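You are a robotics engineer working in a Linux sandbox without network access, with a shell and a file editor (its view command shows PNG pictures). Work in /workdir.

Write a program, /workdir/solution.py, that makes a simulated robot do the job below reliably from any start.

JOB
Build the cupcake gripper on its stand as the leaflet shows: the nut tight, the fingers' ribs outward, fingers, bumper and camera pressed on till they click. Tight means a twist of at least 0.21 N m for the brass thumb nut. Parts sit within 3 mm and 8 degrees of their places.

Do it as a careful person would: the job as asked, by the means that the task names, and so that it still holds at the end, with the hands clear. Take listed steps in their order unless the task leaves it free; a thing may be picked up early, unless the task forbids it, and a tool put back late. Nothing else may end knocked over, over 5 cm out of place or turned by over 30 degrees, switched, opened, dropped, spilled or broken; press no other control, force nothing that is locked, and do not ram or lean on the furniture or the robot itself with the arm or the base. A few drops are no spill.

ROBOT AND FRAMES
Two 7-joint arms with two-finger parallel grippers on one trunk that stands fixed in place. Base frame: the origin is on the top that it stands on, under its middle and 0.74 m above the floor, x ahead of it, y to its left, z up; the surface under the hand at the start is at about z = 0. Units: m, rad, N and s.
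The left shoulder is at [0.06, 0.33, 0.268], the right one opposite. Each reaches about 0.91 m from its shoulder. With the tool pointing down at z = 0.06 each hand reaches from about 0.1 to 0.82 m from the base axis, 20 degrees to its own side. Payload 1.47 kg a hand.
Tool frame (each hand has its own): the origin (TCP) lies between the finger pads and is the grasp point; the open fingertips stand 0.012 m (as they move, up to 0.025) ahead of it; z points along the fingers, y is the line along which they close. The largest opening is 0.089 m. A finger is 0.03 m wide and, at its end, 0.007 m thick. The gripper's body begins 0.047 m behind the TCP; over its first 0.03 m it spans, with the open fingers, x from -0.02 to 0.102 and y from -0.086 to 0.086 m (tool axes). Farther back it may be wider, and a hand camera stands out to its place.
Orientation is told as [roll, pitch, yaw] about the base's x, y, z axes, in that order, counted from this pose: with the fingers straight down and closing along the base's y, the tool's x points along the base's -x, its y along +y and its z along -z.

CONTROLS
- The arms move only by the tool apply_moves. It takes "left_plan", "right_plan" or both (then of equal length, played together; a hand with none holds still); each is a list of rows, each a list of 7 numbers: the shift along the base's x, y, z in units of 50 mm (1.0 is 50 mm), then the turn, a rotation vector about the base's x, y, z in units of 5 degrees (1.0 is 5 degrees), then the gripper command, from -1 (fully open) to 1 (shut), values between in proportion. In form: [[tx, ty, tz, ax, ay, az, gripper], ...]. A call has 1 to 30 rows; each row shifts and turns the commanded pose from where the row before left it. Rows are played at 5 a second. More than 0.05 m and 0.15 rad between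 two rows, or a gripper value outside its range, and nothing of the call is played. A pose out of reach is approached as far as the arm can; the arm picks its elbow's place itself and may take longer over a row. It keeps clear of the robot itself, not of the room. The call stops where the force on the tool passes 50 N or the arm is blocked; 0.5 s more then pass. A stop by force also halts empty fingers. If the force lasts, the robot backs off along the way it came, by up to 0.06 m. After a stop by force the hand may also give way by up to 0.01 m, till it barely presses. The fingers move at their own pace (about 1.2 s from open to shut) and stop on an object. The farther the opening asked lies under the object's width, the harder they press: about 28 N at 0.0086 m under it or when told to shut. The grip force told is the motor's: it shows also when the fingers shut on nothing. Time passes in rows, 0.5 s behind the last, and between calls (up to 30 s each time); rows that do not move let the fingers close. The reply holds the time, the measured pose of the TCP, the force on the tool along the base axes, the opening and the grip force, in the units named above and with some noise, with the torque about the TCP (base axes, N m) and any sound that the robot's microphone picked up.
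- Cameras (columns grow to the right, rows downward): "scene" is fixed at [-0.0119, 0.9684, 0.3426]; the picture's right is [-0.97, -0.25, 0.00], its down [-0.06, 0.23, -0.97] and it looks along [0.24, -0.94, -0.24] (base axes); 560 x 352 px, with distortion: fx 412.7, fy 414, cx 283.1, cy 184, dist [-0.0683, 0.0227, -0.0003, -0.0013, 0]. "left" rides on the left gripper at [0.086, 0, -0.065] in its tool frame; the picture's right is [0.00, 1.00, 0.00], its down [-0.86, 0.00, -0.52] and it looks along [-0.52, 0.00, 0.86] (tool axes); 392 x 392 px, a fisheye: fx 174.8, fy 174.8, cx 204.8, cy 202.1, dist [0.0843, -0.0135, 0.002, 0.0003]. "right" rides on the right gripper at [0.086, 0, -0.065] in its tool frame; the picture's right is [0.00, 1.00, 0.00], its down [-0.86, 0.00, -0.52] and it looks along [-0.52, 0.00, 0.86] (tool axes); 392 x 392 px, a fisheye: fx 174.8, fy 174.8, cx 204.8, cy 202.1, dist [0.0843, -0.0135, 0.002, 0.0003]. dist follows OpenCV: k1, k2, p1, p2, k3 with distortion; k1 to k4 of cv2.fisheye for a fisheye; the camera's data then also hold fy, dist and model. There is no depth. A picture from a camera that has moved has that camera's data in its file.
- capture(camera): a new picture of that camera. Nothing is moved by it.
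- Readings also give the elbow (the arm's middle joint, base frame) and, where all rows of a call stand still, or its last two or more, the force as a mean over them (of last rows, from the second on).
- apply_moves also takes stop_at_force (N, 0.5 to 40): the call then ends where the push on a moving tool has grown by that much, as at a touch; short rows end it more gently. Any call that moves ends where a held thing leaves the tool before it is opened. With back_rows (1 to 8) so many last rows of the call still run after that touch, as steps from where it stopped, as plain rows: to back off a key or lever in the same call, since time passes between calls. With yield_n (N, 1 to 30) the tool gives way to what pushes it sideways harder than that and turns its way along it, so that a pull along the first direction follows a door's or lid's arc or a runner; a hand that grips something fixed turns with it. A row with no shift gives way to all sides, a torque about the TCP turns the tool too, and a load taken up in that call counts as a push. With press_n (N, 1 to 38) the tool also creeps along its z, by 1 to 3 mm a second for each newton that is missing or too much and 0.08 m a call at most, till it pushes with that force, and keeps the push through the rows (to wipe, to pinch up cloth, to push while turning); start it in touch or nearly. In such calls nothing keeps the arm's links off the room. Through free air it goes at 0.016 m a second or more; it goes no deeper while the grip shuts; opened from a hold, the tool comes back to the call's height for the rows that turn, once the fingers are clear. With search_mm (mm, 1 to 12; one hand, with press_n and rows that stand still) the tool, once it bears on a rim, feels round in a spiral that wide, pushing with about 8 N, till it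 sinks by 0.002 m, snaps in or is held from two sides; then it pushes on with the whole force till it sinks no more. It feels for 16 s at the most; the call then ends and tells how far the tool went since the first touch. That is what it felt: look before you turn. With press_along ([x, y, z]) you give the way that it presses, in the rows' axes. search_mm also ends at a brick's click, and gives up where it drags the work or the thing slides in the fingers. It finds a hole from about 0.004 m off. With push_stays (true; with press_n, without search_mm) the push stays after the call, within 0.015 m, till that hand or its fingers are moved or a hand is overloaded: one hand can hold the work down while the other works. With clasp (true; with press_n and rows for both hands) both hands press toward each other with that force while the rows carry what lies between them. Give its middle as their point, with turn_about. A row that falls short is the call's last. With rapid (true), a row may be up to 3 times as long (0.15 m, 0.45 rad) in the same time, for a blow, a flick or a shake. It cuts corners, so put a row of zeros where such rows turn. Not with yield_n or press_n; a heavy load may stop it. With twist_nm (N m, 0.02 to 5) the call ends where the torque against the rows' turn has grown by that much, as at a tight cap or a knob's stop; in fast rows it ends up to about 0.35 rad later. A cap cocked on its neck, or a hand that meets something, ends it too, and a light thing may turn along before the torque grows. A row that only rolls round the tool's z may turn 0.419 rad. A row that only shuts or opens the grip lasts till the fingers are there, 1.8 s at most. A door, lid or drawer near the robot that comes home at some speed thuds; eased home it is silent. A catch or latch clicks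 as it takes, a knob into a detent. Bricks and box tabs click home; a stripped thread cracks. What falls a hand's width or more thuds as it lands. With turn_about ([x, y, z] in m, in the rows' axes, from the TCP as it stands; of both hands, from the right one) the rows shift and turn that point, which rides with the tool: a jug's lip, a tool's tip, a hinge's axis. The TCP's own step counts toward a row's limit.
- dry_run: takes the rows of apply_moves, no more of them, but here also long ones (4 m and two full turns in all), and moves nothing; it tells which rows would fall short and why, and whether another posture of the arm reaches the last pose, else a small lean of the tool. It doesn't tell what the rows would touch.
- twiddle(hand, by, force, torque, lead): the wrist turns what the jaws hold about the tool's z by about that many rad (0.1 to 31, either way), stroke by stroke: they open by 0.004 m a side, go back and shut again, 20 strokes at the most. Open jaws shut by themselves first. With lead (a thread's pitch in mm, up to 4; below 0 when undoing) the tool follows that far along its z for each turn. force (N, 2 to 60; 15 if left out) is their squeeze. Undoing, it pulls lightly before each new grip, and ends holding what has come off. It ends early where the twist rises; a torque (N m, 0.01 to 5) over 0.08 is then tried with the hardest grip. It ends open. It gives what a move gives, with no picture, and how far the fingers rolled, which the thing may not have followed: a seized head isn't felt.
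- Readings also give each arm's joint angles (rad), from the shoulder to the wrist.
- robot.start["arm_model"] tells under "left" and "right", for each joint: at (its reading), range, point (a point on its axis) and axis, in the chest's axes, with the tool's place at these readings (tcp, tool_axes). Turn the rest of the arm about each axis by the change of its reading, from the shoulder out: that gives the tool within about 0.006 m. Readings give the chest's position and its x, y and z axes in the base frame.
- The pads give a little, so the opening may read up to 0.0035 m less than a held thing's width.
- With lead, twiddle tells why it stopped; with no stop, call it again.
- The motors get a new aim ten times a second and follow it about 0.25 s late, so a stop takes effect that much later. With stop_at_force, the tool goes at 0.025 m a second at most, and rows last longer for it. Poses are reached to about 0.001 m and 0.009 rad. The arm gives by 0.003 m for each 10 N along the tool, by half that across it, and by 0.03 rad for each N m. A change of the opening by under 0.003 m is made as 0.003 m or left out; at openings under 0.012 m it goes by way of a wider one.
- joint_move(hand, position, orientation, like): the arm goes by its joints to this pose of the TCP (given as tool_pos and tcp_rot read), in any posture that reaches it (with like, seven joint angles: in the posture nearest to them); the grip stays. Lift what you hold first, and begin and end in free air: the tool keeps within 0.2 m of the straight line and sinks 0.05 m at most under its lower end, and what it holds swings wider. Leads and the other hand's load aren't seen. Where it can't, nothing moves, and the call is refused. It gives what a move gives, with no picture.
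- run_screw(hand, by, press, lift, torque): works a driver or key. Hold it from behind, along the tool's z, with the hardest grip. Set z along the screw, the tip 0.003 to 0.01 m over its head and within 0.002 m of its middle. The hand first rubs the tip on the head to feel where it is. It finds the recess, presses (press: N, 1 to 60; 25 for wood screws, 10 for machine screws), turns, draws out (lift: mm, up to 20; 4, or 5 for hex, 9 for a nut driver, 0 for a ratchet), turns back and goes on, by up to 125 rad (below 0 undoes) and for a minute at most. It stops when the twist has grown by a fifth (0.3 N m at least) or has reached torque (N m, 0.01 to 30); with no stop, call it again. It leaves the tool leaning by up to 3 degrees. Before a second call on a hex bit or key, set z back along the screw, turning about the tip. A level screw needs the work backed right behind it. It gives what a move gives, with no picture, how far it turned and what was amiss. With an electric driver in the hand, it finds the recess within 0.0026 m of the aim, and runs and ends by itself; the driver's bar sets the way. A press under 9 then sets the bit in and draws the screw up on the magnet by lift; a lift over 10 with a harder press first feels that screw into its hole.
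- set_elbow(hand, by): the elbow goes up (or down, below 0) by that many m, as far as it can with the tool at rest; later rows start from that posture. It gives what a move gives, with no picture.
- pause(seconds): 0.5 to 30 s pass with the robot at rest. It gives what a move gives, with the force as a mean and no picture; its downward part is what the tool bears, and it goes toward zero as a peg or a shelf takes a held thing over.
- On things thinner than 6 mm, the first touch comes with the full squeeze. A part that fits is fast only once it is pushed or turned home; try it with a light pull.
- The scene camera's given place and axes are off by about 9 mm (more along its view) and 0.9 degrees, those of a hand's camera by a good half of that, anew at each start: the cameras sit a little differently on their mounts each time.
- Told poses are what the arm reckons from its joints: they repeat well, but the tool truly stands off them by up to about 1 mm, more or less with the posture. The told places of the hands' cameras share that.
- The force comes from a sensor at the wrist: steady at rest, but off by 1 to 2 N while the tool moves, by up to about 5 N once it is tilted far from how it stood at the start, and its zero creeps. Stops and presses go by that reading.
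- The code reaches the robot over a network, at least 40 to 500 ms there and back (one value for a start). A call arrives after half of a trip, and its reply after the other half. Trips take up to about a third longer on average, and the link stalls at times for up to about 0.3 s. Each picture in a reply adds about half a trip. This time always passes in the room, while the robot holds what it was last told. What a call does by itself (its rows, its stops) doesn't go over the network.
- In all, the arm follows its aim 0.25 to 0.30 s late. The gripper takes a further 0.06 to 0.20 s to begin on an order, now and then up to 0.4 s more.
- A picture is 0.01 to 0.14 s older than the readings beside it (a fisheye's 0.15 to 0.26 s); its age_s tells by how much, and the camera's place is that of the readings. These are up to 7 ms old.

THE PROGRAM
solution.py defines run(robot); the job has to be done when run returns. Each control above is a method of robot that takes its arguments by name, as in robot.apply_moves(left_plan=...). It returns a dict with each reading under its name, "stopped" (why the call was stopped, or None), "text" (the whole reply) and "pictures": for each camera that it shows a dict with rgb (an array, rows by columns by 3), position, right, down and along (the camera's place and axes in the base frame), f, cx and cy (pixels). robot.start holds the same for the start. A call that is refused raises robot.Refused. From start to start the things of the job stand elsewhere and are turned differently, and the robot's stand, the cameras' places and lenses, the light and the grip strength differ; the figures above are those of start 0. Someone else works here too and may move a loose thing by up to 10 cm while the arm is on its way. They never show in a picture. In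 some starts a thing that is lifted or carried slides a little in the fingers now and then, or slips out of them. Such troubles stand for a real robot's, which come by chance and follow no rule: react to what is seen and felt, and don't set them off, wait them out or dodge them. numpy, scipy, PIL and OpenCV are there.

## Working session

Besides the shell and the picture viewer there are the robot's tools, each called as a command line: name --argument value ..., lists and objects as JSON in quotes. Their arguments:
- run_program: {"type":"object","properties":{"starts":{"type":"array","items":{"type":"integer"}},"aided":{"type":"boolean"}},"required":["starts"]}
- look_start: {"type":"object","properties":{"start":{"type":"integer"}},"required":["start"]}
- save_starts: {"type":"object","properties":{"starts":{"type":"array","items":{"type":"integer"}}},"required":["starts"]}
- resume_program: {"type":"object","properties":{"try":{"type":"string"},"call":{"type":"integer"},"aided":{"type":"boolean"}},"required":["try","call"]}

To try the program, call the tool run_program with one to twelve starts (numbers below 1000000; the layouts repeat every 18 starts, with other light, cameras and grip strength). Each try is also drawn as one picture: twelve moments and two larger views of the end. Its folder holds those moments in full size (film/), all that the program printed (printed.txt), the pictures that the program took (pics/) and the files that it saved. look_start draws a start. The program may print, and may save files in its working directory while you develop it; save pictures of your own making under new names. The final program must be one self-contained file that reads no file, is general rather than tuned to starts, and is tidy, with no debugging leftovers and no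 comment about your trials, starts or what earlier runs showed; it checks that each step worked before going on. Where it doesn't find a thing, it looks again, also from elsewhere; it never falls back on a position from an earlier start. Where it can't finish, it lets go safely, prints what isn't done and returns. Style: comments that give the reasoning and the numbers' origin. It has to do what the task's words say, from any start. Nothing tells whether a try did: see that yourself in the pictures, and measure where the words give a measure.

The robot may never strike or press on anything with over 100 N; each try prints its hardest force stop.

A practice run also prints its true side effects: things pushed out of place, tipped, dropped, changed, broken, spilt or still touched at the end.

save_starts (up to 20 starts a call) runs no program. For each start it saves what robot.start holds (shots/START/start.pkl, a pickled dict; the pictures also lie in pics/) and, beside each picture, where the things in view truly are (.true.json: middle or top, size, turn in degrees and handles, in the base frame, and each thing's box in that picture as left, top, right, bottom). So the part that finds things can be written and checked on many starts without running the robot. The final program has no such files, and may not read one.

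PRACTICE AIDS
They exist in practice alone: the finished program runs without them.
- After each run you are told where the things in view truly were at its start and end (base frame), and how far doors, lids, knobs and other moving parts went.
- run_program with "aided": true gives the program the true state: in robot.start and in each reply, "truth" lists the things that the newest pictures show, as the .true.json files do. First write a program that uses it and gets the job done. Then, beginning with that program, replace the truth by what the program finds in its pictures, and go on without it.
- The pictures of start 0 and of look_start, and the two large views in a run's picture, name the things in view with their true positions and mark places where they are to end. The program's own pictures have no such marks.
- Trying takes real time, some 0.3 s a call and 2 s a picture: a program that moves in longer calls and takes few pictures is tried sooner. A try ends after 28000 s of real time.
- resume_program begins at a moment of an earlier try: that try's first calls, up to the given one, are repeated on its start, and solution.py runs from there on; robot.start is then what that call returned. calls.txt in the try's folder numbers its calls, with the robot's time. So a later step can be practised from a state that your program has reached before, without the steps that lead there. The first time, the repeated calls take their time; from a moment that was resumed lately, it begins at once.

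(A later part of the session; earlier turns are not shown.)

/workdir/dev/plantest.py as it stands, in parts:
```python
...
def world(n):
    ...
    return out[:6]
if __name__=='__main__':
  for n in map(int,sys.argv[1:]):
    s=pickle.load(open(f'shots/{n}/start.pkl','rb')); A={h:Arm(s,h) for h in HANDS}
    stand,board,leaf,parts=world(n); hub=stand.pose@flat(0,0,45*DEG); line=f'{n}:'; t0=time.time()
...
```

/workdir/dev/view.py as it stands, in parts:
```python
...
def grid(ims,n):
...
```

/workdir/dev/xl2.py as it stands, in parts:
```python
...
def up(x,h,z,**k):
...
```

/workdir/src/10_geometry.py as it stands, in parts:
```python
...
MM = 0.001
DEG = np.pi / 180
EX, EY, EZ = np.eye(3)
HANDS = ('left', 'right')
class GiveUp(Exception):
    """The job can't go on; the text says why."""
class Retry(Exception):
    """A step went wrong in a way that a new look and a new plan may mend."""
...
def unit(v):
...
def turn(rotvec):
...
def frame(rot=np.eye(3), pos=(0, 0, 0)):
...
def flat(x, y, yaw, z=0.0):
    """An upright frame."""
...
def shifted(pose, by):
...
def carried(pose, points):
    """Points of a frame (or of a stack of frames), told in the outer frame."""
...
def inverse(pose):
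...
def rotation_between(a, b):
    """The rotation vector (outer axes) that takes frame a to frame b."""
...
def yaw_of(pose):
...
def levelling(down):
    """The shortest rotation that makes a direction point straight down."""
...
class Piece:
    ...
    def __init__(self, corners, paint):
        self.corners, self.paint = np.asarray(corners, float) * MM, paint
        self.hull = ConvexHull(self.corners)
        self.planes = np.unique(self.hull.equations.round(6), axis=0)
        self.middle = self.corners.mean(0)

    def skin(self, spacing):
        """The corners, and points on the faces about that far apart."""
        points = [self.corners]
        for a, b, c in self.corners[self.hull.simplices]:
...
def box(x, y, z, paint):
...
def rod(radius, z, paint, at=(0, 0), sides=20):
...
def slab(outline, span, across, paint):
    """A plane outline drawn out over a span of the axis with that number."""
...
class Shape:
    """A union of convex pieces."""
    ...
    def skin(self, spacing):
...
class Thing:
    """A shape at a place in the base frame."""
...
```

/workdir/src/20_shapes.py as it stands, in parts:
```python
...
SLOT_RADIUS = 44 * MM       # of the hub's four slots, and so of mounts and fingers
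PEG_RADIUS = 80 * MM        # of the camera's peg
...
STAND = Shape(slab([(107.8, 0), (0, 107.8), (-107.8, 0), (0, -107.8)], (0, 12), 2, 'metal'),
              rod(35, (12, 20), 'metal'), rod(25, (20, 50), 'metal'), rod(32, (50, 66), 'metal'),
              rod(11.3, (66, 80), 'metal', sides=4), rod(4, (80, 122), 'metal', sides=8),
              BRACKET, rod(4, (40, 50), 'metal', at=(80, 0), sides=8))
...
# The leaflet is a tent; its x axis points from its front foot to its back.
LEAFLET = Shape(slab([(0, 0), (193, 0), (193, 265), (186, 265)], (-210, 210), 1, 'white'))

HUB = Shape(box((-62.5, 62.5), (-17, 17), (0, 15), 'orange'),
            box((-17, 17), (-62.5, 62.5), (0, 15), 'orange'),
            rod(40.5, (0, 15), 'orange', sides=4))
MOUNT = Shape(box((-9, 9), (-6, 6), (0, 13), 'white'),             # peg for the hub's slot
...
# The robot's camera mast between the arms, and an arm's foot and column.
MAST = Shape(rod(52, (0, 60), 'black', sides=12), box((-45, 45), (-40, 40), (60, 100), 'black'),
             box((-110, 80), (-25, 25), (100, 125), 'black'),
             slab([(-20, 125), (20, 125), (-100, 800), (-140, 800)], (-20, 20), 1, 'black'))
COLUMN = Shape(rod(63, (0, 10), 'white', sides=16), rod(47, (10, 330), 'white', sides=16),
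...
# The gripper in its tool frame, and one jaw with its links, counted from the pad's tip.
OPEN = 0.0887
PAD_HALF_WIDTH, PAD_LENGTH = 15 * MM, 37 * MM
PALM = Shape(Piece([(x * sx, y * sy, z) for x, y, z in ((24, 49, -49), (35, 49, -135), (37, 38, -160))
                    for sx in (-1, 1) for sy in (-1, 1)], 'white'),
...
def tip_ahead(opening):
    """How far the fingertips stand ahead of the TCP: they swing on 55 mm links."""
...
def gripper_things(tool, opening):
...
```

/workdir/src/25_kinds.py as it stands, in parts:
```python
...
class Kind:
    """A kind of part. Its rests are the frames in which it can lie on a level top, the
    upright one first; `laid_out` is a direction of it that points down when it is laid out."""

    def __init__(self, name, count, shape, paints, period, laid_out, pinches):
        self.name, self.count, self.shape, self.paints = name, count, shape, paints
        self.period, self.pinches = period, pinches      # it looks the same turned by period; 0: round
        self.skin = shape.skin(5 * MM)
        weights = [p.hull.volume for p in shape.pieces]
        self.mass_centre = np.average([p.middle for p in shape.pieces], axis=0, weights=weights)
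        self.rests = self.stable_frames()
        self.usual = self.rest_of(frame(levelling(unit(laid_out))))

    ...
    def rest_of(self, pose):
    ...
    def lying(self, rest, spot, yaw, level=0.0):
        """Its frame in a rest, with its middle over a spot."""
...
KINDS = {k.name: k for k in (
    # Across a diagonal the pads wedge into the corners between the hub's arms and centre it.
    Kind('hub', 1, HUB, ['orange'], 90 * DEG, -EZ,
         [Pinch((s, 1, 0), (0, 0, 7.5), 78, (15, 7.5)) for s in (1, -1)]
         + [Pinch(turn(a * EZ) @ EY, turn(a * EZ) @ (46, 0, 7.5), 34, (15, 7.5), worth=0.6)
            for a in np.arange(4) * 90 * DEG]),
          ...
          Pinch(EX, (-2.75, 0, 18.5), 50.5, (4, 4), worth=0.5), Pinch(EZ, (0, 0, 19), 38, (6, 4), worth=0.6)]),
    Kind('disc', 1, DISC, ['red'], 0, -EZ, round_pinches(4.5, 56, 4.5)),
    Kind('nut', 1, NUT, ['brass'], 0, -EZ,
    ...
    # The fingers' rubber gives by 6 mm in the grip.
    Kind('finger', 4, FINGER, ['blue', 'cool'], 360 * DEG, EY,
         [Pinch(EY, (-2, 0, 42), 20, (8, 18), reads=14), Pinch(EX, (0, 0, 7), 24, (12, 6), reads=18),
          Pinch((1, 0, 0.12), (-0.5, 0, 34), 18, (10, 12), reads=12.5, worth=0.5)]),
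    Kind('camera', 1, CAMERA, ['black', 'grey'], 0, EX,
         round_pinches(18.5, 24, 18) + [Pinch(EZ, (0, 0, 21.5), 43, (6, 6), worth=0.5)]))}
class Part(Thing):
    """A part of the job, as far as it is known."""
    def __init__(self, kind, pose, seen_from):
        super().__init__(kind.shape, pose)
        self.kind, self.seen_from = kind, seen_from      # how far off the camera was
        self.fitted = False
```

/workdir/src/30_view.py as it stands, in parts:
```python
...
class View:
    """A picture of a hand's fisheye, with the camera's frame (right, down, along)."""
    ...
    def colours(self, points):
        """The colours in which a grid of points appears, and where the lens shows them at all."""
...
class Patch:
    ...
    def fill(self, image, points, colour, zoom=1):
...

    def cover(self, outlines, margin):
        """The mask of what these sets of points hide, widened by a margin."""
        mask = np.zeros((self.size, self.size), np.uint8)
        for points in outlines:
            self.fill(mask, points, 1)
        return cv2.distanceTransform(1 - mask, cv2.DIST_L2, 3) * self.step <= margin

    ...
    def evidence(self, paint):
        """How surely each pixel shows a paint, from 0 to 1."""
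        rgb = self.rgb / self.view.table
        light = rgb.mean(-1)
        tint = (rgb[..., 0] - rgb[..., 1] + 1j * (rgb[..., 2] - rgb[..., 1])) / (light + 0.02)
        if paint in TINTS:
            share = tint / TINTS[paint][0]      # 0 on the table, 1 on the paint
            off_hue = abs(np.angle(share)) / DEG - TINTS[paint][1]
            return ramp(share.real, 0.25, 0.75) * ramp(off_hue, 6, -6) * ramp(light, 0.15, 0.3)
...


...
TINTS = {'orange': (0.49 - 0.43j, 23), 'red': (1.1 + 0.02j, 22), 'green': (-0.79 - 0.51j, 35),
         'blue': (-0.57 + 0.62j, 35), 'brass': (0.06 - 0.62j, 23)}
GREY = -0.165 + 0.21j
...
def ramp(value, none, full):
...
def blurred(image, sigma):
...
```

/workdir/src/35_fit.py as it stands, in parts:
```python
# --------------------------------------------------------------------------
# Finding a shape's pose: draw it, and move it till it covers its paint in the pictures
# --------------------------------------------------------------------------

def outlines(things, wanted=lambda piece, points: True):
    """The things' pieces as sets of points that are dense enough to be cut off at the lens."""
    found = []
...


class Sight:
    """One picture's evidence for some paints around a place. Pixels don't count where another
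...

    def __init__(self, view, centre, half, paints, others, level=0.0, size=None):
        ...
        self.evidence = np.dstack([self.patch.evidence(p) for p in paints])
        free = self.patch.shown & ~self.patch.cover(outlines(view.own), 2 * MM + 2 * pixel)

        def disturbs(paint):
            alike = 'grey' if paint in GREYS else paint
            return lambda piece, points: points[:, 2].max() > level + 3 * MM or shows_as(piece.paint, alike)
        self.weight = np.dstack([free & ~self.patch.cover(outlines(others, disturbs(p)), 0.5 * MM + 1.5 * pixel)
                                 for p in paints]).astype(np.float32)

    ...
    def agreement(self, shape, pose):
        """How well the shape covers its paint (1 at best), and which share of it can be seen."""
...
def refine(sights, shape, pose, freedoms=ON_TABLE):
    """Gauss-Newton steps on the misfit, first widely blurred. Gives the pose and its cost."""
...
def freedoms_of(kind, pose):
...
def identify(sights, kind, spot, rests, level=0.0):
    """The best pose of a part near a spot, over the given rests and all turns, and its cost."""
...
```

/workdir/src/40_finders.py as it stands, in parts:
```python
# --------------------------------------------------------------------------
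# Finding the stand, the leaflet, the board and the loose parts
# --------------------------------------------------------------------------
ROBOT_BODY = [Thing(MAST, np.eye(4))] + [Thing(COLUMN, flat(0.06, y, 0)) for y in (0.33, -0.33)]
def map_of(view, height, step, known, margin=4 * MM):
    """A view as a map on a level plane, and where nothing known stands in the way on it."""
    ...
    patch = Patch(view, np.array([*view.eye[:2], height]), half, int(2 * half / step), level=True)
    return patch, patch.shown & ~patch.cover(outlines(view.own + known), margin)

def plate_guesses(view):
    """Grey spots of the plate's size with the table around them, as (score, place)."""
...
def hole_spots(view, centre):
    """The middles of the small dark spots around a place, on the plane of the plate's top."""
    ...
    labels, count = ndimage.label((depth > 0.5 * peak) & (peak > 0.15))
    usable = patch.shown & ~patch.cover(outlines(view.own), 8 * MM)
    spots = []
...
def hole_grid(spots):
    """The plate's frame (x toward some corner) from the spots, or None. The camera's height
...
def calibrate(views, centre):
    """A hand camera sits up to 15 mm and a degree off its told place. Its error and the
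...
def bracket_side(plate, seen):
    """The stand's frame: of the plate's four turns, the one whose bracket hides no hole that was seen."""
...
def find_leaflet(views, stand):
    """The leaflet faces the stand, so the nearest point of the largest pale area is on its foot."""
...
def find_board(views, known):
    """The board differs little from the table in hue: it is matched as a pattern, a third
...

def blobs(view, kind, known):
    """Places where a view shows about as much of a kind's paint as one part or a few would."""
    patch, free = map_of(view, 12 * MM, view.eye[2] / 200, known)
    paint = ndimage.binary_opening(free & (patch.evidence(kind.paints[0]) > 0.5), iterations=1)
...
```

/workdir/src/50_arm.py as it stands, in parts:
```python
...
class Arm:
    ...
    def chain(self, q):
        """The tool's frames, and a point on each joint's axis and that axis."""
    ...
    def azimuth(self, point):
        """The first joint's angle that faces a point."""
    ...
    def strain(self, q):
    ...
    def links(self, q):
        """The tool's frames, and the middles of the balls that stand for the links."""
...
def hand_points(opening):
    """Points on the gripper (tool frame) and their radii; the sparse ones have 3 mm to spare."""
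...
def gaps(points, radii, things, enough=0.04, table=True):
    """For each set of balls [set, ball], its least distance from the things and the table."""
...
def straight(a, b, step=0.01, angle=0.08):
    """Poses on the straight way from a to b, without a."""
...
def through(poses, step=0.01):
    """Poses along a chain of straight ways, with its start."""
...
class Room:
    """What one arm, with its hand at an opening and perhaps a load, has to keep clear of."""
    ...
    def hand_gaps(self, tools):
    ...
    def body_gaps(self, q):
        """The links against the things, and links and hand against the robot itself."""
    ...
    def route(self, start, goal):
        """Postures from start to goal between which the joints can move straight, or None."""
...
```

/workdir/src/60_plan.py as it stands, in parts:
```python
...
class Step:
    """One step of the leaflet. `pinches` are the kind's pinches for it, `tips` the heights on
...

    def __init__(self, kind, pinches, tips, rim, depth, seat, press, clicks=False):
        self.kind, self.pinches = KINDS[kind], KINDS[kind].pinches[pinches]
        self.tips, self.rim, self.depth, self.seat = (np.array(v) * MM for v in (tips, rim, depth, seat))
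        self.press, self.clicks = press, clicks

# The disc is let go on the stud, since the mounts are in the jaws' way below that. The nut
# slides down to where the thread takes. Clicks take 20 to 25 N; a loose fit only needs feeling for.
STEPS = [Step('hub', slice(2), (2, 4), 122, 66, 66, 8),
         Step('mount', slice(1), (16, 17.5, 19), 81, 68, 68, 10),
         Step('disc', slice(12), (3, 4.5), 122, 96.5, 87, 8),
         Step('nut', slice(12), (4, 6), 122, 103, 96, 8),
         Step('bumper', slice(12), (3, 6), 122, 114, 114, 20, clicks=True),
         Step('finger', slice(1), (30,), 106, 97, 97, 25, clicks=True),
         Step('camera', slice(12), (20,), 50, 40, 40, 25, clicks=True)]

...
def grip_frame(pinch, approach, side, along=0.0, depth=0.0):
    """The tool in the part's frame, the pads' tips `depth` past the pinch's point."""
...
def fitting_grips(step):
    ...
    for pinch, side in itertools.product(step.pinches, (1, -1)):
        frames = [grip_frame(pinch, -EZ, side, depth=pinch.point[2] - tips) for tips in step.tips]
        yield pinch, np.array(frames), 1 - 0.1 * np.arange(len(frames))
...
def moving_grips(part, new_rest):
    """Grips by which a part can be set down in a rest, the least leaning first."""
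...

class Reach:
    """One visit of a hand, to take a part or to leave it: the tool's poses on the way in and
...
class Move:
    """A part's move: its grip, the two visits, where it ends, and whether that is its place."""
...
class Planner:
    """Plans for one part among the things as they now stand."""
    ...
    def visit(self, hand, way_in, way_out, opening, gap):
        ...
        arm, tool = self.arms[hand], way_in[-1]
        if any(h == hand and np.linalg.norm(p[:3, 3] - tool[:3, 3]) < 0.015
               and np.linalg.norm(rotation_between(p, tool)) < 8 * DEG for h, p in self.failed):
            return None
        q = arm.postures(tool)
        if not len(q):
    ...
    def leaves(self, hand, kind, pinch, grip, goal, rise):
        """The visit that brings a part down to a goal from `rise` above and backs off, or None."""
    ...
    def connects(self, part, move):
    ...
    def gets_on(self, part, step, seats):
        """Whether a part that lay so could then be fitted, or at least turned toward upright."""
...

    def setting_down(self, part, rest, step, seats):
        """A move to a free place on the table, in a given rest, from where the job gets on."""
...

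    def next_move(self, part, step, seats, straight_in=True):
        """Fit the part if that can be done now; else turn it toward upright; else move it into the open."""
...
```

View /workdir/tmp/a.png

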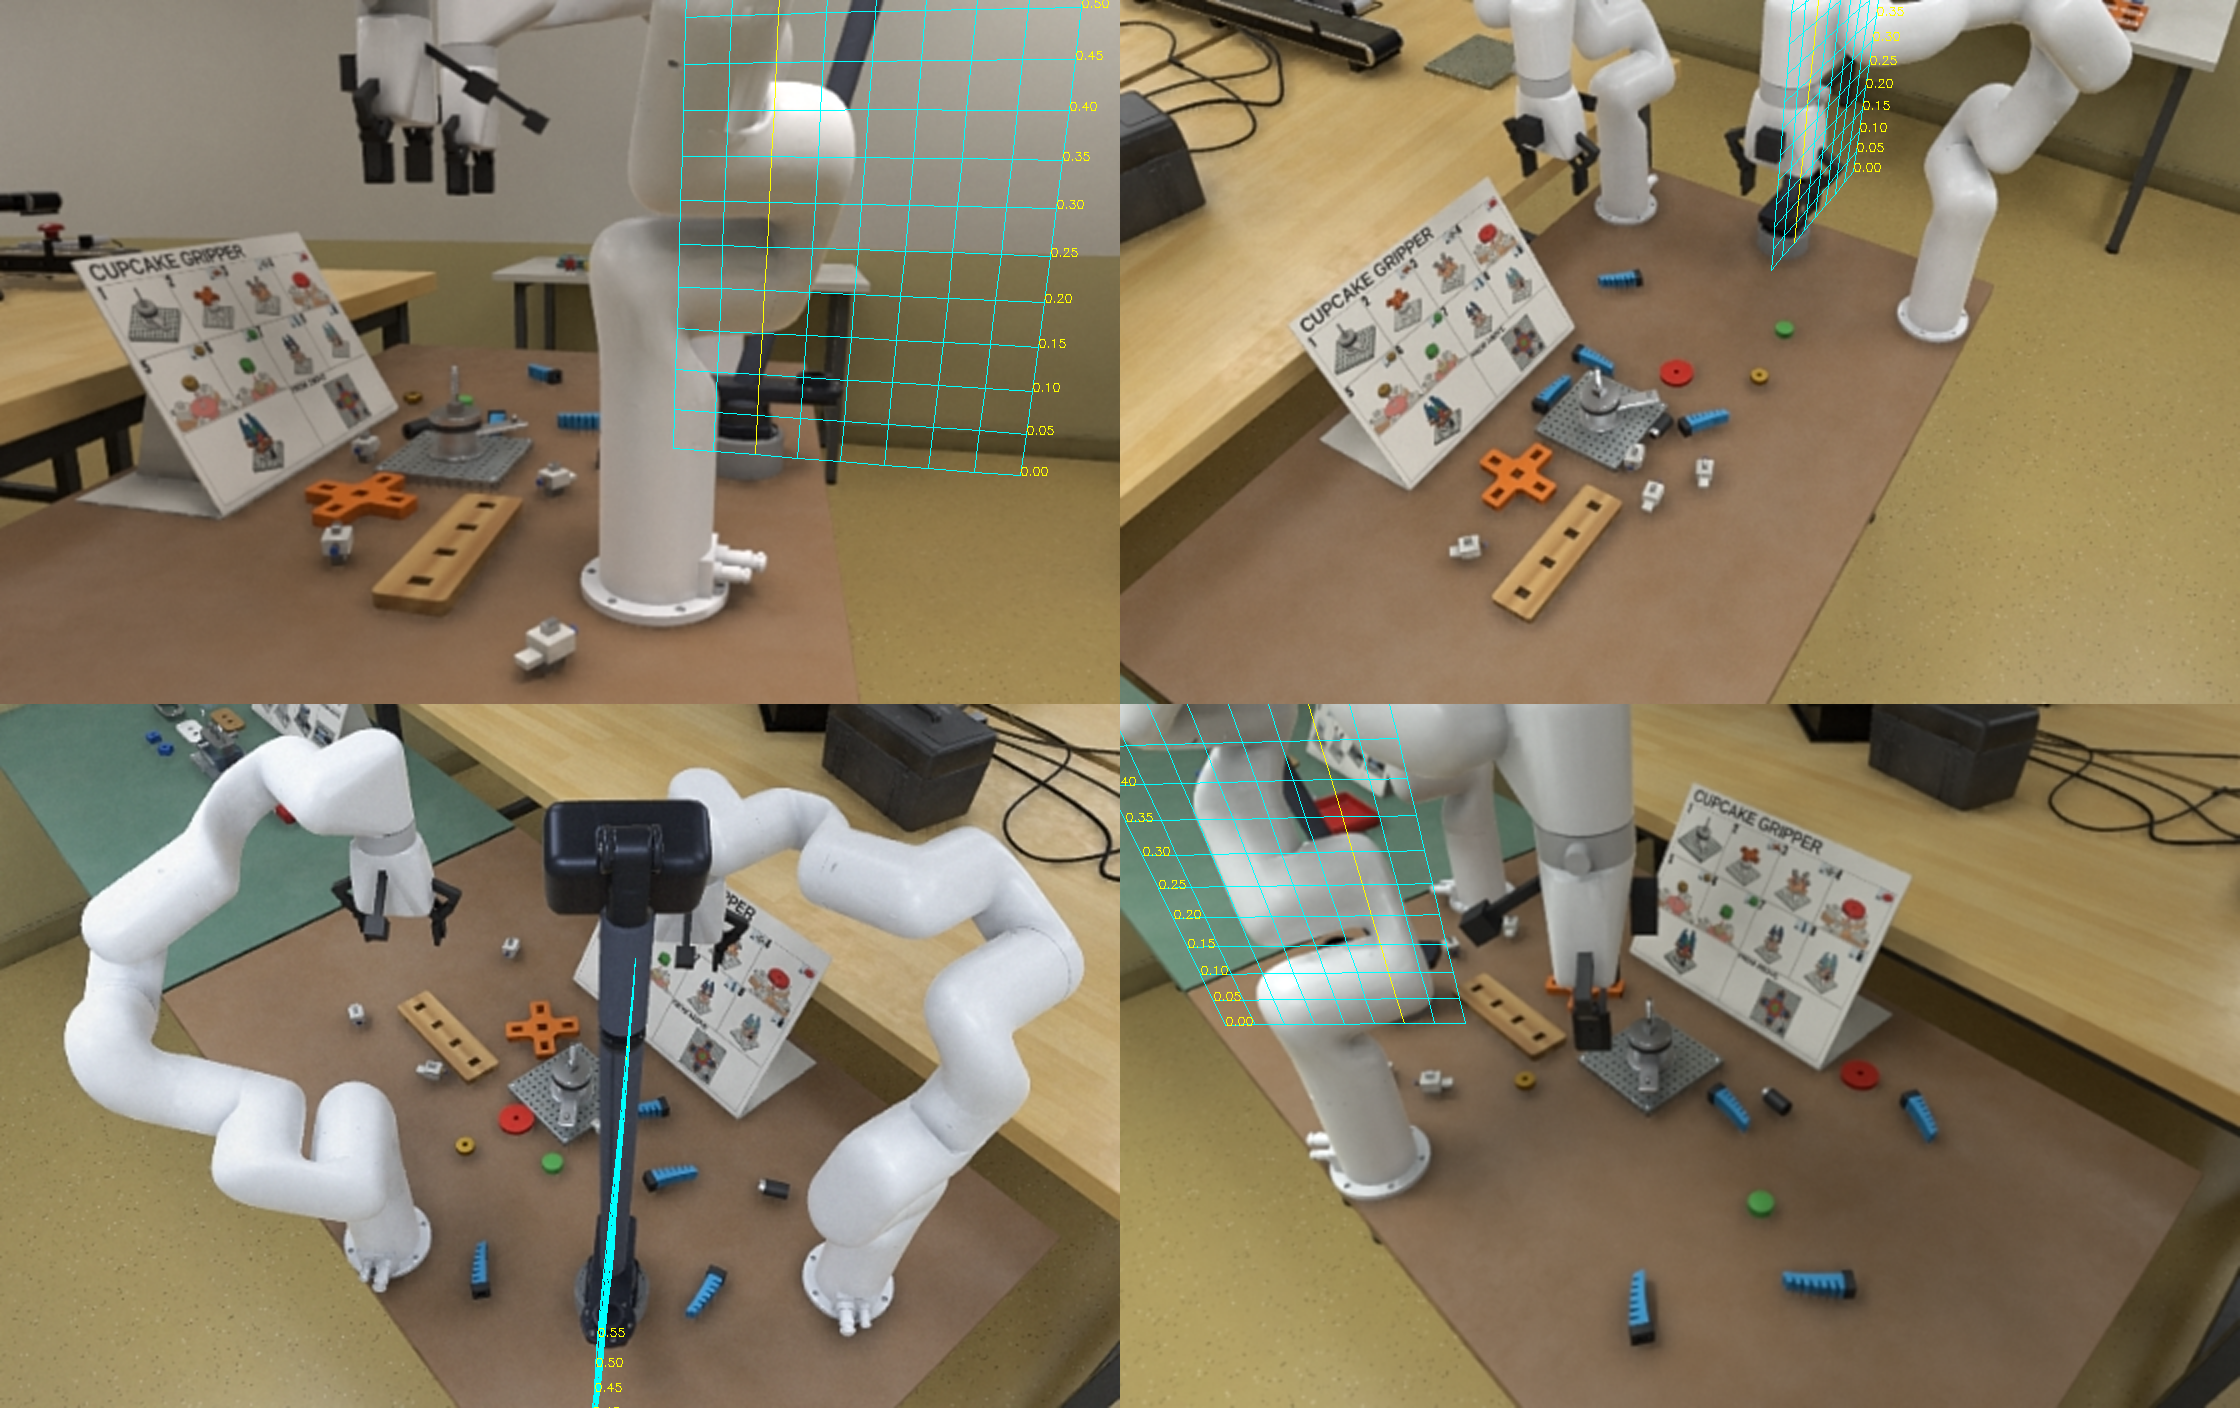

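```bash
cd /workdir && export OMP_NUM_THREADS=1 && cat > tmp/t.py <<'E'
exec(open('dev/plantest.py').read().split("if __name__")[0])
ims=[]
for n,z in ((0,0),(0,0.16),(7,0),(7,0.16),(15,0),(15,0.16)):
    s=pickle.load(open(f'shots/{n}/start.pkl','rb')); stand,board,leaf,parts=world(n)
    v=View(s['pictures']['right']); N=600
    u,w=np.meshgrid(np.linspace(0.9,-0.9,N),np.linspace(0.9,-0.9,N))
    P=carried(leaf.pose,np.stack([w,u,np.full_like(u,z)],-1).reshape(-1,3)).reshape(N,N,3)
    im=np.clip(v.colours(P)[0]*1.2,0,255).astype('u1')
    for k in range(-8,9):
        y=int((0.9-k*0.1)/1.8*N); cv2.line(im,(0,y),(N,y),(255,255,0) if k==0 else (0,160,160),1); cv2.putText(im,'%.1f'%(k*.1),(0,y),0,0.4,(255,255,0))
    ims.append(im)
wr('tmp/a.png',grid(ims[0::2]+ims[1::2],3))
for n in range(18):
    stand,board,leaf,parts=world(n); print(n,max(round(carried(inverse(leaf.pose),p.middle)[0,0],2) for p in parts),end='; ')
E
python3 tmp/t.py
```

```text
0 -0.01; 1 -0.03; 2 -0.05; 3 -0.05; 4 0.01; 5 -0.07; 6 -0.07; 7 -0.0; 8 -0.05; 9 -0.06; 10 0.08; 11 0.09; 12 -0.04; 13 0.06; 14 -0.06; 15 0.03; 16 -0.05; 17 -0.04; 
```

View /workdir/tmp/a.png

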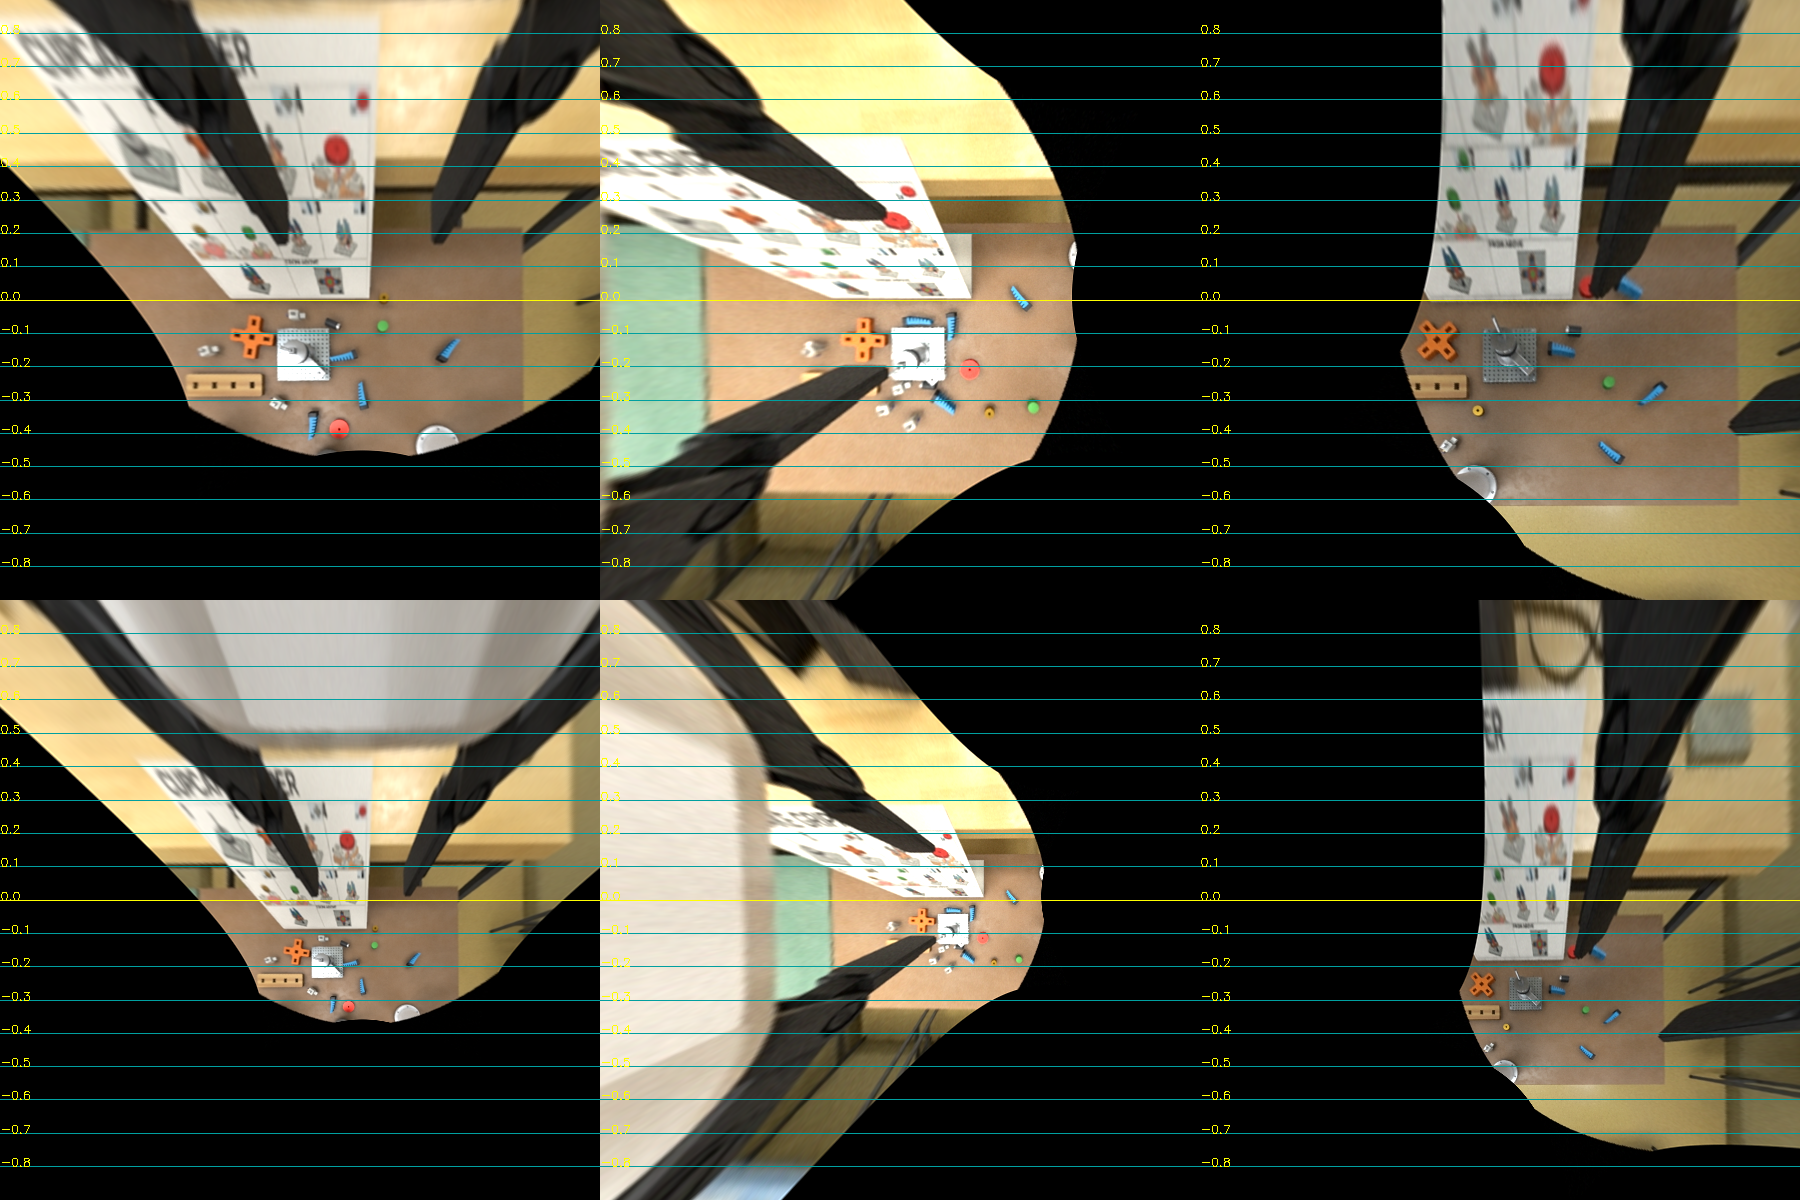

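```bash
cd /workdir && python3 - <<'E'
import re
def sub(f,a,b,c=1):
    s=open(f).read(); assert a in s,(f,a); open(f,'w').write(s.replace(a,b) if c==0 else s.replace(a,b,c))
sub('src/20_shapes.py',"""MAST = Shape(rod(52, (0, 60), 'black', sides=12), box((-45, 45), (-40, 40), (60, 100), 'black'),
             box((-110, 80), (-25, 25), (100, 125), 'black'),
             slab([(-20, 125), (20, 125), (-100, 800), (-140, 800)], (-20, 20), 1, 'black'))""",
"""MAST = Shape(rod(52, (0, 45), 'black', sides=12), box((-40, 40), (-35, 35), (45, 80), 'black'),
             box((-105, 70), (-32, 32), (75, 115), 'black'),
             slab([(-12, 110), (38, 110), (-155, 830), (-205, 830)], (-22, 22), 1, 'black'),
             box((-260, -60), (-90, 90), (760, 950), 'black'))""")
sub('src/20_shapes.py',"""1, 'white'))

HUB""","""1, 'white'))
# Behind the leaflet the table ends; a higher bench with tools on it follows (same frame).
BENCH = Shape(box((250, 1000), (-1200, 1200), (0, 120), 'wood'), box((520, 1000), (-1200, 1200), (120, 400), 'wood'))

HUB""")
sub('src/20_shapes.py',"""OPEN = 0.0887
""","""OPEN = 0.0887
CAMERA_AT = np.array([86, 0, -65]) * MM
""")
# rests in which a part is laid out
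sub('src/25_kinds.py',"""upright one first; `laid_out` is a direction of it that points down when it is laid out.""","""upright one first; `laid_out` are directions of it that may point down when it is laid out.""")
sub('src/25_kinds.py',"self.usual = self.rest_of(frame(levelling(unit(laid_out))))","self.usual = [self.rest_of(frame(levelling(down))) for down in laid_out]")
s=open('src/25_kinds.py').read()
s=s.replace("DEG, -EZ,\n","DEG, [-EZ],\n").replace(", 0, -EZ,",", 0, [-EZ],").replace("DEG, EY,\n","DEG, [EY, -EY],\n").replace(", 0, EX,",", 0, [EX],")
s=s.replace("""        self.fitted = False
""","""        self.fitted = False
        self.handled = False        # then it may lie in any rest
""")
open('src/25_kinds.py','w').write(s)

# masks drawn from low to high
sub('src/30_view.py','''    def cover(self, outlines, margin):
        """The mask of what these sets of points hide, widened by a margin."""
        mask = np.zeros((self.size, self.size), np.uint8)
        for points in outlines:
            self.fill(mask, points, 1)
''','''    def cover(self, things, margin, counts=lambda piece, top: True):
        """The mask of what the things' pieces hide, widened by a margin. They are drawn from
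        low to high, so a piece that doesn't count clears the mask where it lies over others."""
        mask = np.zeros((self.size, self.size), np.uint8)
        outlines = [(carried(thing.pose, piece.dots), piece) for thing in things for piece in thing.shape.pieces]
        for points, piece in sorted(outlines, key=lambda outline: outline[0][:, 2].max()):
            self.fill(mask, points, int(counts(piece, points[:, 2].max())))
''')
sub('src/30_view.py','''        if paint in TINTS:''','''        if paint == 'table':
            return ramp(abs(tint - GREY / 5), 0.2, 0.12) * ramp(light, 0.3, 0.45)
        if paint in TINTS:''')
sub('src/10_geometry.py','''        self.middle = self.corners.mean(0)

''','''        self.middle = self.corners.mean(0)
        # An outline that is dense enough to be cut off where it passes behind a lens.
        self.dots = self.skin(max(0.015, np.ptp(self.corners, axis=0).max() / 12))

''')
s=open('src/35_fit.py').read()
a=s.index('def outlines'); b=s.index('class Sight'); s=s[:a]+s[b:]
s=s.replace("self.patch.cover(outlines(view.own), 2","self.patch.cover(view.own, 2")
s=s.replace("lambda piece, points: points[:, 2].max() > level","lambda piece, top: top > level")
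s=s.replace("self.patch.cover(outlines(others, disturbs(p)), 0.5 * MM + 1.5 * pixel)","self.patch.cover(others, 0.5 * MM + 1.5 * pixel, disturbs(p))")
open('src/35_fit.py','w').write(s)
s=open('src/40_finders.py').read()
s=s.replace("outlines(view.own + known)","view.own + known").replace("outlines(view.own)","view.own")
s=s[:s.index('\n\ndef blobs')]
s=s.replace("Finding the stand, the leaflet, the board and the loose parts","Finding the stand, the leaflet and the board")
open('src/40_finders.py','w').write(s)

sub('src/60_plan.py',"def __init__(self, kind, pinches, tips, rim, depth, seat, press, clicks=False):","def __init__(self, kind, pinches, tips, rim, depth, seat, press, clicks=False, lean=0):")
sub('src/60_plan.py',"self.press, self.clicks = press, clicks","self.press, self.clicks, self.lean = press, clicks, lean * DEG")
sub('src/60_plan.py',"Step('camera', slice(12), (20,), 50, 40, 40, 25, clicks=True)]","Step('camera', slice(12), (16, 20), 50, 40, 40, 25, clicks=True, lean=16)]")
sub('src/60_plan.py',"a loose fit only needs feeling for.\n","a loose fit only needs feeling for.\n# For the camera the hand leans outward, which keeps it 10 mm off the fingers.\n")
sub('src/60_plan.py',"        frames = [grip_frame(pinch, -EZ, side,","        approach = turn(-side * step.lean * pinch.axis) @ -EZ\n        frames = [grip_frame(pinch, approach, side,")
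E
cat > src/45_scene.py <<'E'


# --------------------------------------------------------------------------
# What is known of the table
# --------------------------------------------------------------------------

CELL = 0.02
CELLS = np.stack(np.meshgrid(np.arange(-0.24, 1.0, CELL), np.arange(-0.8, 0.81, CELL), [0.0], indexing='ij'), -1)[:, :, 0]
SIGHT_RANGE = 0.6       # from farther off the nut is under 8 pixels wide
CLOSE = 0.27            # from nearer than this a part's place is good to 1 or 2 mm


class Scene:
    """The fixed things and the parts, kept up to date with every picture."""

    def __init__(self):
        self.stand = self.leaflet = self.board = None
        self.parts = []
        self.seen = np.zeros(CELLS.shape[:2], bool)     # searched for parts
        self.bare = np.zeros(CELLS.shape[:2], bool)     # seen to be table top

    def things(self, *without):
        fixed = [self.stand, self.board] + ([self.leaflet, Thing(BENCH, self.leaflet.pose)] if self.leaflet else [])
        return ROBOT_BODY + [t for t in fixed + self.parts if t and t not in without]

    def of_kind(self, kind, fitted=None):
        return [p for p in self.parts if p.kind is kind and fitted in (None, p.fitted)]

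    def missing(self):
        return [kind for kind in KINDS.values() if len(self.of_kind(kind)) < kind.count]

    def update(self, view):
        if self.board is None:
            self.board = find_board([view], self.things())
        for part in [p for p in self.parts if not p.fitted]:
            if not self.follow(part, view):
                self.parts.remove(part)
        self.discover(view)

    def sight(self, view, kind, spot, without=None, level=0.0):
        return Sight(view, spot, kind.shape.radius + 0.03, kind.paints, self.things(without), level)

    def follow(self, part, view):
        """Corrects a part's pose by a view; False if that shows it isn't there."""
        kind, distance = part.kind, np.linalg.norm(part.middle - view.eye)
        if distance > SIGHT_RANGE or (part.middle - view.eye) @ view.pose[:3, 2] < 0.3 * distance:
            return True
        sight = self.sight(view, kind, part.middle, part)
        match, visible = sight.agreement(kind.shape, part.pose)
        if visible < 0.5 or distance > 1.25 * max(part.seen_from, 0.16):
            return visible < 0.7 or match > 0.25
        pose = refine([sight], kind.shape, part.pose, freedoms_of(kind, part.pose))[0]
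        # From afar a part is easily taken the wrong way round: decide that anew when near.
        if sight.agreement(kind.shape, pose)[0] < 0.85 or (distance < 0.8 * part.seen_from > 0.15):
            rests = sorted({kind.rest_of(part.pose), *([] if part.handled else kind.usual)})
            pose = self.recognise(sight, kind, part.middle, rests)
        if pose is None:
            return visible < 0.7 or match > 0.4
        part.pose, part.seen_from = pose, distance / min(1, visible + 0.2)
        return True

    def recognise(self, sight, kind, spot, rests):
        """The pose of a part near a spot, or None. Other rests must fit clearly better."""
        pose, cost = identify([sight], kind, spot, rests)
        others = [r for r in range(len(kind.rests)) if r not in rests]
        near = np.linalg.norm(spot - sight.patch.view.eye) < CLOSE
        if others and 0.45 < sight.agreement(kind.shape, pose)[0] < (0.88 if near else 0.7):
            other, other_cost = identify([sight], kind, spot, others)
            pose = other if other_cost < 0.7 * cost else pose
        match, visible = sight.agreement(kind.shape, pose)
        return pose if match > 0.7 and visible > 0.45 else None

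    def discover(self, view):
        """Looks for new parts: about as much paint as one or a few would show, with table around it."""
        patch, free = map_of(view, 12 * MM, view.eye[2] / 200, self.things())
        free &= np.linalg.norm(patch.points(*np.indices(free.shape)[::-1]) - view.eye, axis=-1) < SIGHT_RANGE
        table = patch.evidence('table') > 0.5
        self.note_cells(patch, free, table)
        for kind in KINDS.values():
            if len(self.of_kind(kind, fitted=True)) == kind.count:
                continue
            labels, _ = ndimage.label(ndimage.binary_opening(free & (patch.evidence(kind.paints[0]) > 0.5)))
            for index in np.nonzero(np.bincount(labels.ravel())[1:] * patch.step ** 2 > 0.15 * kind.shape.radius ** 2)[0]:
                blob = labels == index + 1
                away = cv2.distanceTransform((~blob).astype(np.uint8), cv2.DIST_L2, 3) * patch.step
                around = free & (away > 6 * MM) & (away < 25 * MM)
                if blob.sum() * patch.step ** 2 > 10 * kind.shape.radius ** 2 or table[around].sum() < 0.5 * around.sum() + 5:
                    continue
                spot = patch.points(*np.argwhere(blob & free).mean(0)[::-1]) if (blob & free).any() else None
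                pose = None if spot is None else self.recognise(self.sight(view, kind, spot), kind, spot, kind.usual)
                if pose is not None and gaps(carried(pose[None], kind.skin), 0, self.things(), table=False)[0] > -8 * MM:
                    self.parts.append(Part(kind, pose, max(np.linalg.norm(spot - view.eye), 0.2)))
                    free &= ~patch.cover(self.parts[-1:], 4 * MM)

    def note_cells(self, patch, free, table):
        cols, rows = np.round(patch.spots(CELLS.reshape(-1, 3) + 12 * MM * EZ)).astype(int).T
        inside = (np.minimum(cols, rows) >= 0) & (np.maximum(cols, rows) < patch.size)
        whole = cv2.distanceTransform(free.astype(np.uint8), cv2.DIST_L2, 3) * patch.step > CELL / 2
        for cells, mask in ((self.seen, whole), (self.bare, free & table)):
            cells.ravel()[inside] |= mask[rows[inside], cols[inside]]

    def clearance(self, *without):
        """How far each cell is from the nearest thing, up to 0.13 m."""
        points = CELLS.reshape(-1, 1, 3) + 8 * MM * EZ
        return gaps(points, 0, self.things(*without), 0.13, table=False).reshape(CELLS.shape[:2])

    def free_spots(self, part):
        """Places to set a part down: on the table, with room around them, near the stand."""
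        room = self.clearance(part)
        on_table = ndimage.binary_erosion(ndimage.binary_fill_holes(self.bare | (room < 0.04)), iterations=3)
        scores = room - 0.25 * np.linalg.norm(CELLS - self.stand.pose[:3, 3], axis=-1)
        good = on_table & (room > part.kind.shape.radius + 0.015) & (CELLS[..., 0] > 0.15) \
            & (np.linalg.norm(CELLS, axis=-1) < 0.65)
        spots = []
        for cell in CELLS[good][np.argsort(-scores[good])]:
            if len(spots) < 6 and all(np.linalg.norm(cell - spot) > 0.09 for spot in spots):
                spots.append(cell)
        return spots
E
cat > src/70_body.py <<'E'


# --------------------------------------------------------------------------
# The robot's calls, in frames
# --------------------------------------------------------------------------

class Body:
    """Each arm's told poses are off by about 1 mm; `bias` brings both into one frame at the stand."""

    def __init__(self, robot):
        self.robot, self.reading = robot, robot.start
        self.arms = {hand: Arm(robot.start, hand) for hand in HANDS}
        self.asked = dict.fromkeys(HANDS, OPEN)     # the openings last asked for
        self.correction = dict.fromkeys(HANDS, np.eye(4))
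        self.bias = dict.fromkeys(HANDS, np.zeros(3))
        self.clicked = False

    def call(self, name, **arguments):
        self.reading = getattr(self.robot, name)(**arguments)
        self.clicked |= any(line.startswith('heard') and ('snap' in line or 'click' in line)
                            for line in self.reading['text'].splitlines())
        return self.reading['stopped']

    def tool(self, hand):
        rot = Rotation.from_euler('xyz', self.reading[hand + '_tcp_rot']).as_matrix() @ FINGERS_DOWN
        return frame(rot, self.reading[hand + '_tool_pos'] - self.bias[hand])

    def joints(self, hand):
        return np.array(self.reading[hand + '_joint angles'])

    def width(self, hand):
        return self.reading[hand + '_width']

    def force(self, hand):
        return np.array(self.reading[hand + '_contact_force'])

    def off(self, hand, pose):
        """How far the tool is from a pose, a turn counting by what it moves 0.06 m away."""
        tool = self.tool(hand)
        return max(np.linalg.norm(tool[:3, 3] - pose[:3, 3]), 0.06 * np.linalg.norm(rotation_between(tool, pose)))

    def play(self, hand, twists, **options):
        """Plays rows of (shift, turn) in m and rad; gives why it stopped early, or None."""
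        grip = float(np.clip(1 - 2 * self.asked[hand] / OPEN, -1, 1))
        rows = [[*map(float, twist / np.repeat([0.05, 5 * DEG], 3)), grip] for twist in twists]
        for first in range(0, len(rows), 30):
            stopped = self.call('apply_moves', **{hand + '_plan': rows[first:first + 30]}, **options)
            if stopped:
                return stopped
        return None

    def move(self, hand, pose, step=0.015, **options):
        """A straight move. A last row at rest lets the arm, which lags by 0.3 s, catch up."""
        way = through([self.tool(hand), pose], step)
        twists = [np.r_[b[:3, 3] - a[:3, 3], rotation_between(a, b)] for a, b in zip(way, way[1:])]
        return self.play(hand, twists + [np.zeros(6)], **options)

    def settle(self, hand, pose, **options):
        """A move ends up to 1.5 mm off; one or two more bring that to about 0.5 mm."""
        for _ in range(3):
            stopped = self.move(hand, pose, **options)
            if stopped or self.off(hand, pose) < 0.6 * MM:
                break
        return stopped

    def set_jaws(self, hand, opening):
        if opening != self.asked[hand]:
            self.asked[hand] = opening
            self.play(hand, np.zeros((3, 6)))

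    def swing(self, hand, posture):
        """Moves the joints to a posture, in legs so short that the robot takes each straight."""
        start = self.joints(hand)
        for q in np.linspace(start, posture, int(abs(posture - start)[:6].max() / 0.9) + 2)[1:]:
            tool = self.arms[hand].chain(q)[0][0]
            stopped = self.call('joint_move', hand=hand, position=(tool[:3, 3] + self.bias[hand]).tolist(), like=q.tolist(),
                                orientation=Rotation.from_matrix(tool[:3, :3] @ FINGERS_DOWN).as_euler('xyz').tolist())
            if stopped:
                return stopped
        return None

    def balls(self, hand, posture):
        """An arm with its open hand as balls: (middles, radii)."""
        tool, balls = self.arms[hand].links(posture)
        points = carried(tool[0], hand_points(OPEN)[0][::6])
        return np.vstack([balls[0], points]), np.r_[LINK_RADII, np.full(len(points), 15 * MM)]

    def view(self, hand, picture=None):
        """A new picture of a hand's camera (or one of this moment), with the robot's own parts marked."""
        view = View(picture or self.robot.capture(camera=hand)['pictures'][hand])
        view.hand = hand
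        for side in HANDS:
            view.own += gripper_things(self.tool(side), self.width(side))
            view.own += [Thing(LINK_BALL, frame(pos=p)) for p in self.arms[side].links(self.joints(side))[1][0, :16]]
        return self.corrected(view)

    def corrected(self, view):
        view.pose = shifted(view.told @ self.correction[view.hand], -self.bias[view.hand])
        return view
E
cat > src/80_job.py <<'E'


# --------------------------------------------------------------------------
# The job
# --------------------------------------------------------------------------

TOUCH = 5           # N; the wrist's reading wanders by 1 to 2 N while the tool moves
TIGHT = 0.30        # N m; 0.21 is asked, and the wrist's reading has some hundredths of noise
PITCH = 2           # mm, of the stud's thread


class Job:
    def __init__(self, robot):
        self.robot, self.body, self.scene = robot, Body(robot), Scene()
        self.held = None        # (hand, part, pinch, grip)
        self.failed = []        # (hand, tool pose) that turned out not to work
        self.done = []
        # An idle arm waits high up, turned 70 degrees to its own side.
        self.rest = {hand: np.array([arm.azimuth(arm.shoulder + turn(side * 70 * DEG * EZ) @ EX), *HIGH_POSTURE, 0.0])
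                     for (hand, arm), side in zip(self.body.arms.items(), (1, -1))}
        self.parked = {hand: self.body.balls(other, self.rest[other]) for hand, other in zip(HANDS, HANDS[::-1])}
        self.active = None

    # ---- getting about

    def room(self, hand):
        body, other = self.body, HANDS[1 - HANDS.index(hand)]
        load = None
        if self.held and self.held[0] == hand:
            load = carried(inverse(self.held[3]), self.held[1].kind.skin)
        return Room(body.arms[hand], self.scene.things(), body.width(hand), load, body.balls(other, body.joints(other)))

    def travel(self, hand, posture):
        if abs(self.body.joints(hand) - posture).max() < 0.01:
            return
        way = self.room(hand).route(self.body.joints(hand), posture)
        if way is None:
            raise Retry(f'the {hand} arm has no free way')
        for stop in way[1:]:
            try:
                stopped = self.body.swing(hand, stop)
            except self.robot.Refused as refusal:
                stopped = refusal
            if stopped:
                raise Retry(f'the {hand} arm stopped on its way: {stopped}')

    def park(self, hand):
        if abs(self.body.joints(hand) - self.rest[hand])[:6].max() > 0.1:
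            self.travel(hand, np.r_[self.rest[hand][:6], np.clip(self.body.joints(hand)[6], -2.5, 2.5)])

    def bring(self, hand, posture):
        """One arm works at a time; the other makes way first."""
        self.park(HANDS[1 - HANDS.index(hand)])
        self.active = hand
        try:
            self.travel(hand, posture)
        except Retry:
            self.failed.append((hand, self.body.arms[hand].chain(posture)[0][0]))
            raise

    # ---- looking

    def view(self, hand):
        view = self.body.view(hand)
        if self.held:
            view.own.append(Thing(self.held[1].shape, self.body.tool(self.held[0]) @ inverse(self.held[3])))
        return view

    def look(self, hand):
        view = self.view(hand)
        self.scene.update(view)
        return view

    def lookout(self, hand, target, distance, yaw, lean=0.0):
        """A posture in which a hand's camera has a free sight of a target, and its cost; or None."""
        arm = self.body.arms[hand]
        outward = unit((target - arm.shoulder) * (1, 1, 0))
        rot = turn(lean * np.cross(outward, EZ)) @ turn(yaw * EZ) @ FINGERS_DOWN
        # The fingers begin 38 degrees to one side of the tool's axis, the lens ends 30 to the other.
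        eye = target + distance * rot @ unit((0.15, 0, -1))
        tool = frame(rot, eye - rot @ CAMERA_AT)
        room = Room(arm, self.scene.things(), OPEN, None, self.parked[hand])
        line = np.linspace(target + 0.06 * unit(eye - target), eye, 25)
        tall = [t for t in room.things if t is not self.scene.stand and t.shape.radius > 0.12]
        if has_failed(self.failed, hand, tool) or room.hand_gaps(tool[None])[0] < 0.03 \
                or gaps(line[None], 0, tall, table=False)[0] < 0.015:
            return None
        q = arm.postures(tool)[:6]
        q = q[room.body_gaps(q) > 0.02] if len(q) else q
        if not len(q):
            return None
        way = np.linalg.norm((q[0] - self.body.joints(hand)) * (1, 1, 1, 1, 0.5, 0.5, 0.2))
        return q[0], arm.strain(q[0]) + 0.5 * way + (hand != self.active)

    def look_at(self, target, distance):
        """Looks at a place from the handiest side that it hasn't lately been looked at from."""
        for lean in np.array([0, 25, -25, 45]) * DEG:
            options = [(*found, hand) for hand in HANDS for yaw in np.arange(0, 360, 45) * DEG
                       for found in [self.lookout(hand, target, distance, yaw, lean)] if found]
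            for posture, _, hand in sorted(options, key=lambda option: option[1])[:3]:
                try:
                    self.bring(hand, posture)
                except Retry:
                    continue
                self.body.set_jaws(hand, max(self.body.asked[hand], 0.06))
                self.failed.append((hand, self.body.tool(hand)))
                return self.look(hand)
        return None

    def find_stand(self):
        """Finds the stand and the leaflet, and calibrates both hand cameras on the stand's plate."""
        body, scene = self.body, self.scene
        views = [body.view(hand, self.robot.start['pictures'][hand]) for hand in HANDS]
        for centre in self.plate_places(views):
            scene.stand = Thing(Shape(rod(110, (0, 125), 'metal')), flat(*centre[:2], 0))
            scene.leaflet = find_leaflet(views, scene.stand)
            results = []
            for hand in HANDS:
                results.append(self.calibrate_hand(hand, centre, views))
                if results[-1] is None:
                    break
            else:
                break
        else:
            raise GiveUp('the stand was not found')
        places = [plate[:3, 3] for _, plate, _ in results]
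        for hand, (correction, _, _), place in zip(HANDS, results, places):
            body.correction[hand], body.bias[hand] = correction, place - np.mean(places, axis=0)
        views = [body.corrected(view) for view in views]
        scene.stand = Thing(STAND, shifted(bracket_side(*results[0][1:]), -body.bias[HANDS[0]]))
        scene.leaflet = find_leaflet(views, scene.stand) or scene.leaflet
        scene.board = find_board(views, scene.things())
        for view in sorted(views, key=lambda v: v.eye[2]):
            scene.update(view)

    def plate_places(self, views):
        """Likely places of the plate, the best first; when they run out, the table is viewed anew from high up."""
        tried = []
        for target in (None, (0.35, 0), (0.35, 0.3), (0.35, -0.3), (0.6, 0)):
            if target is not None:
                self.scene.stand = None
                options = [(found[0], hand) for hand in HANDS for yaw in np.arange(0, 360, 90) * DEG
                           for found in [self.lookout(hand, np.array([*target, 0]), 0.48, yaw)] if found]
                for posture, hand in options[:1]:
                    self.bring(hand, posture)
                    views.append(self.view(hand))
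            for _, place in sorted((g for view in views for g in plate_guesses(view)), key=lambda g: -g[0]):
                if all(np.linalg.norm(place - other) > 0.06 for other in tried):
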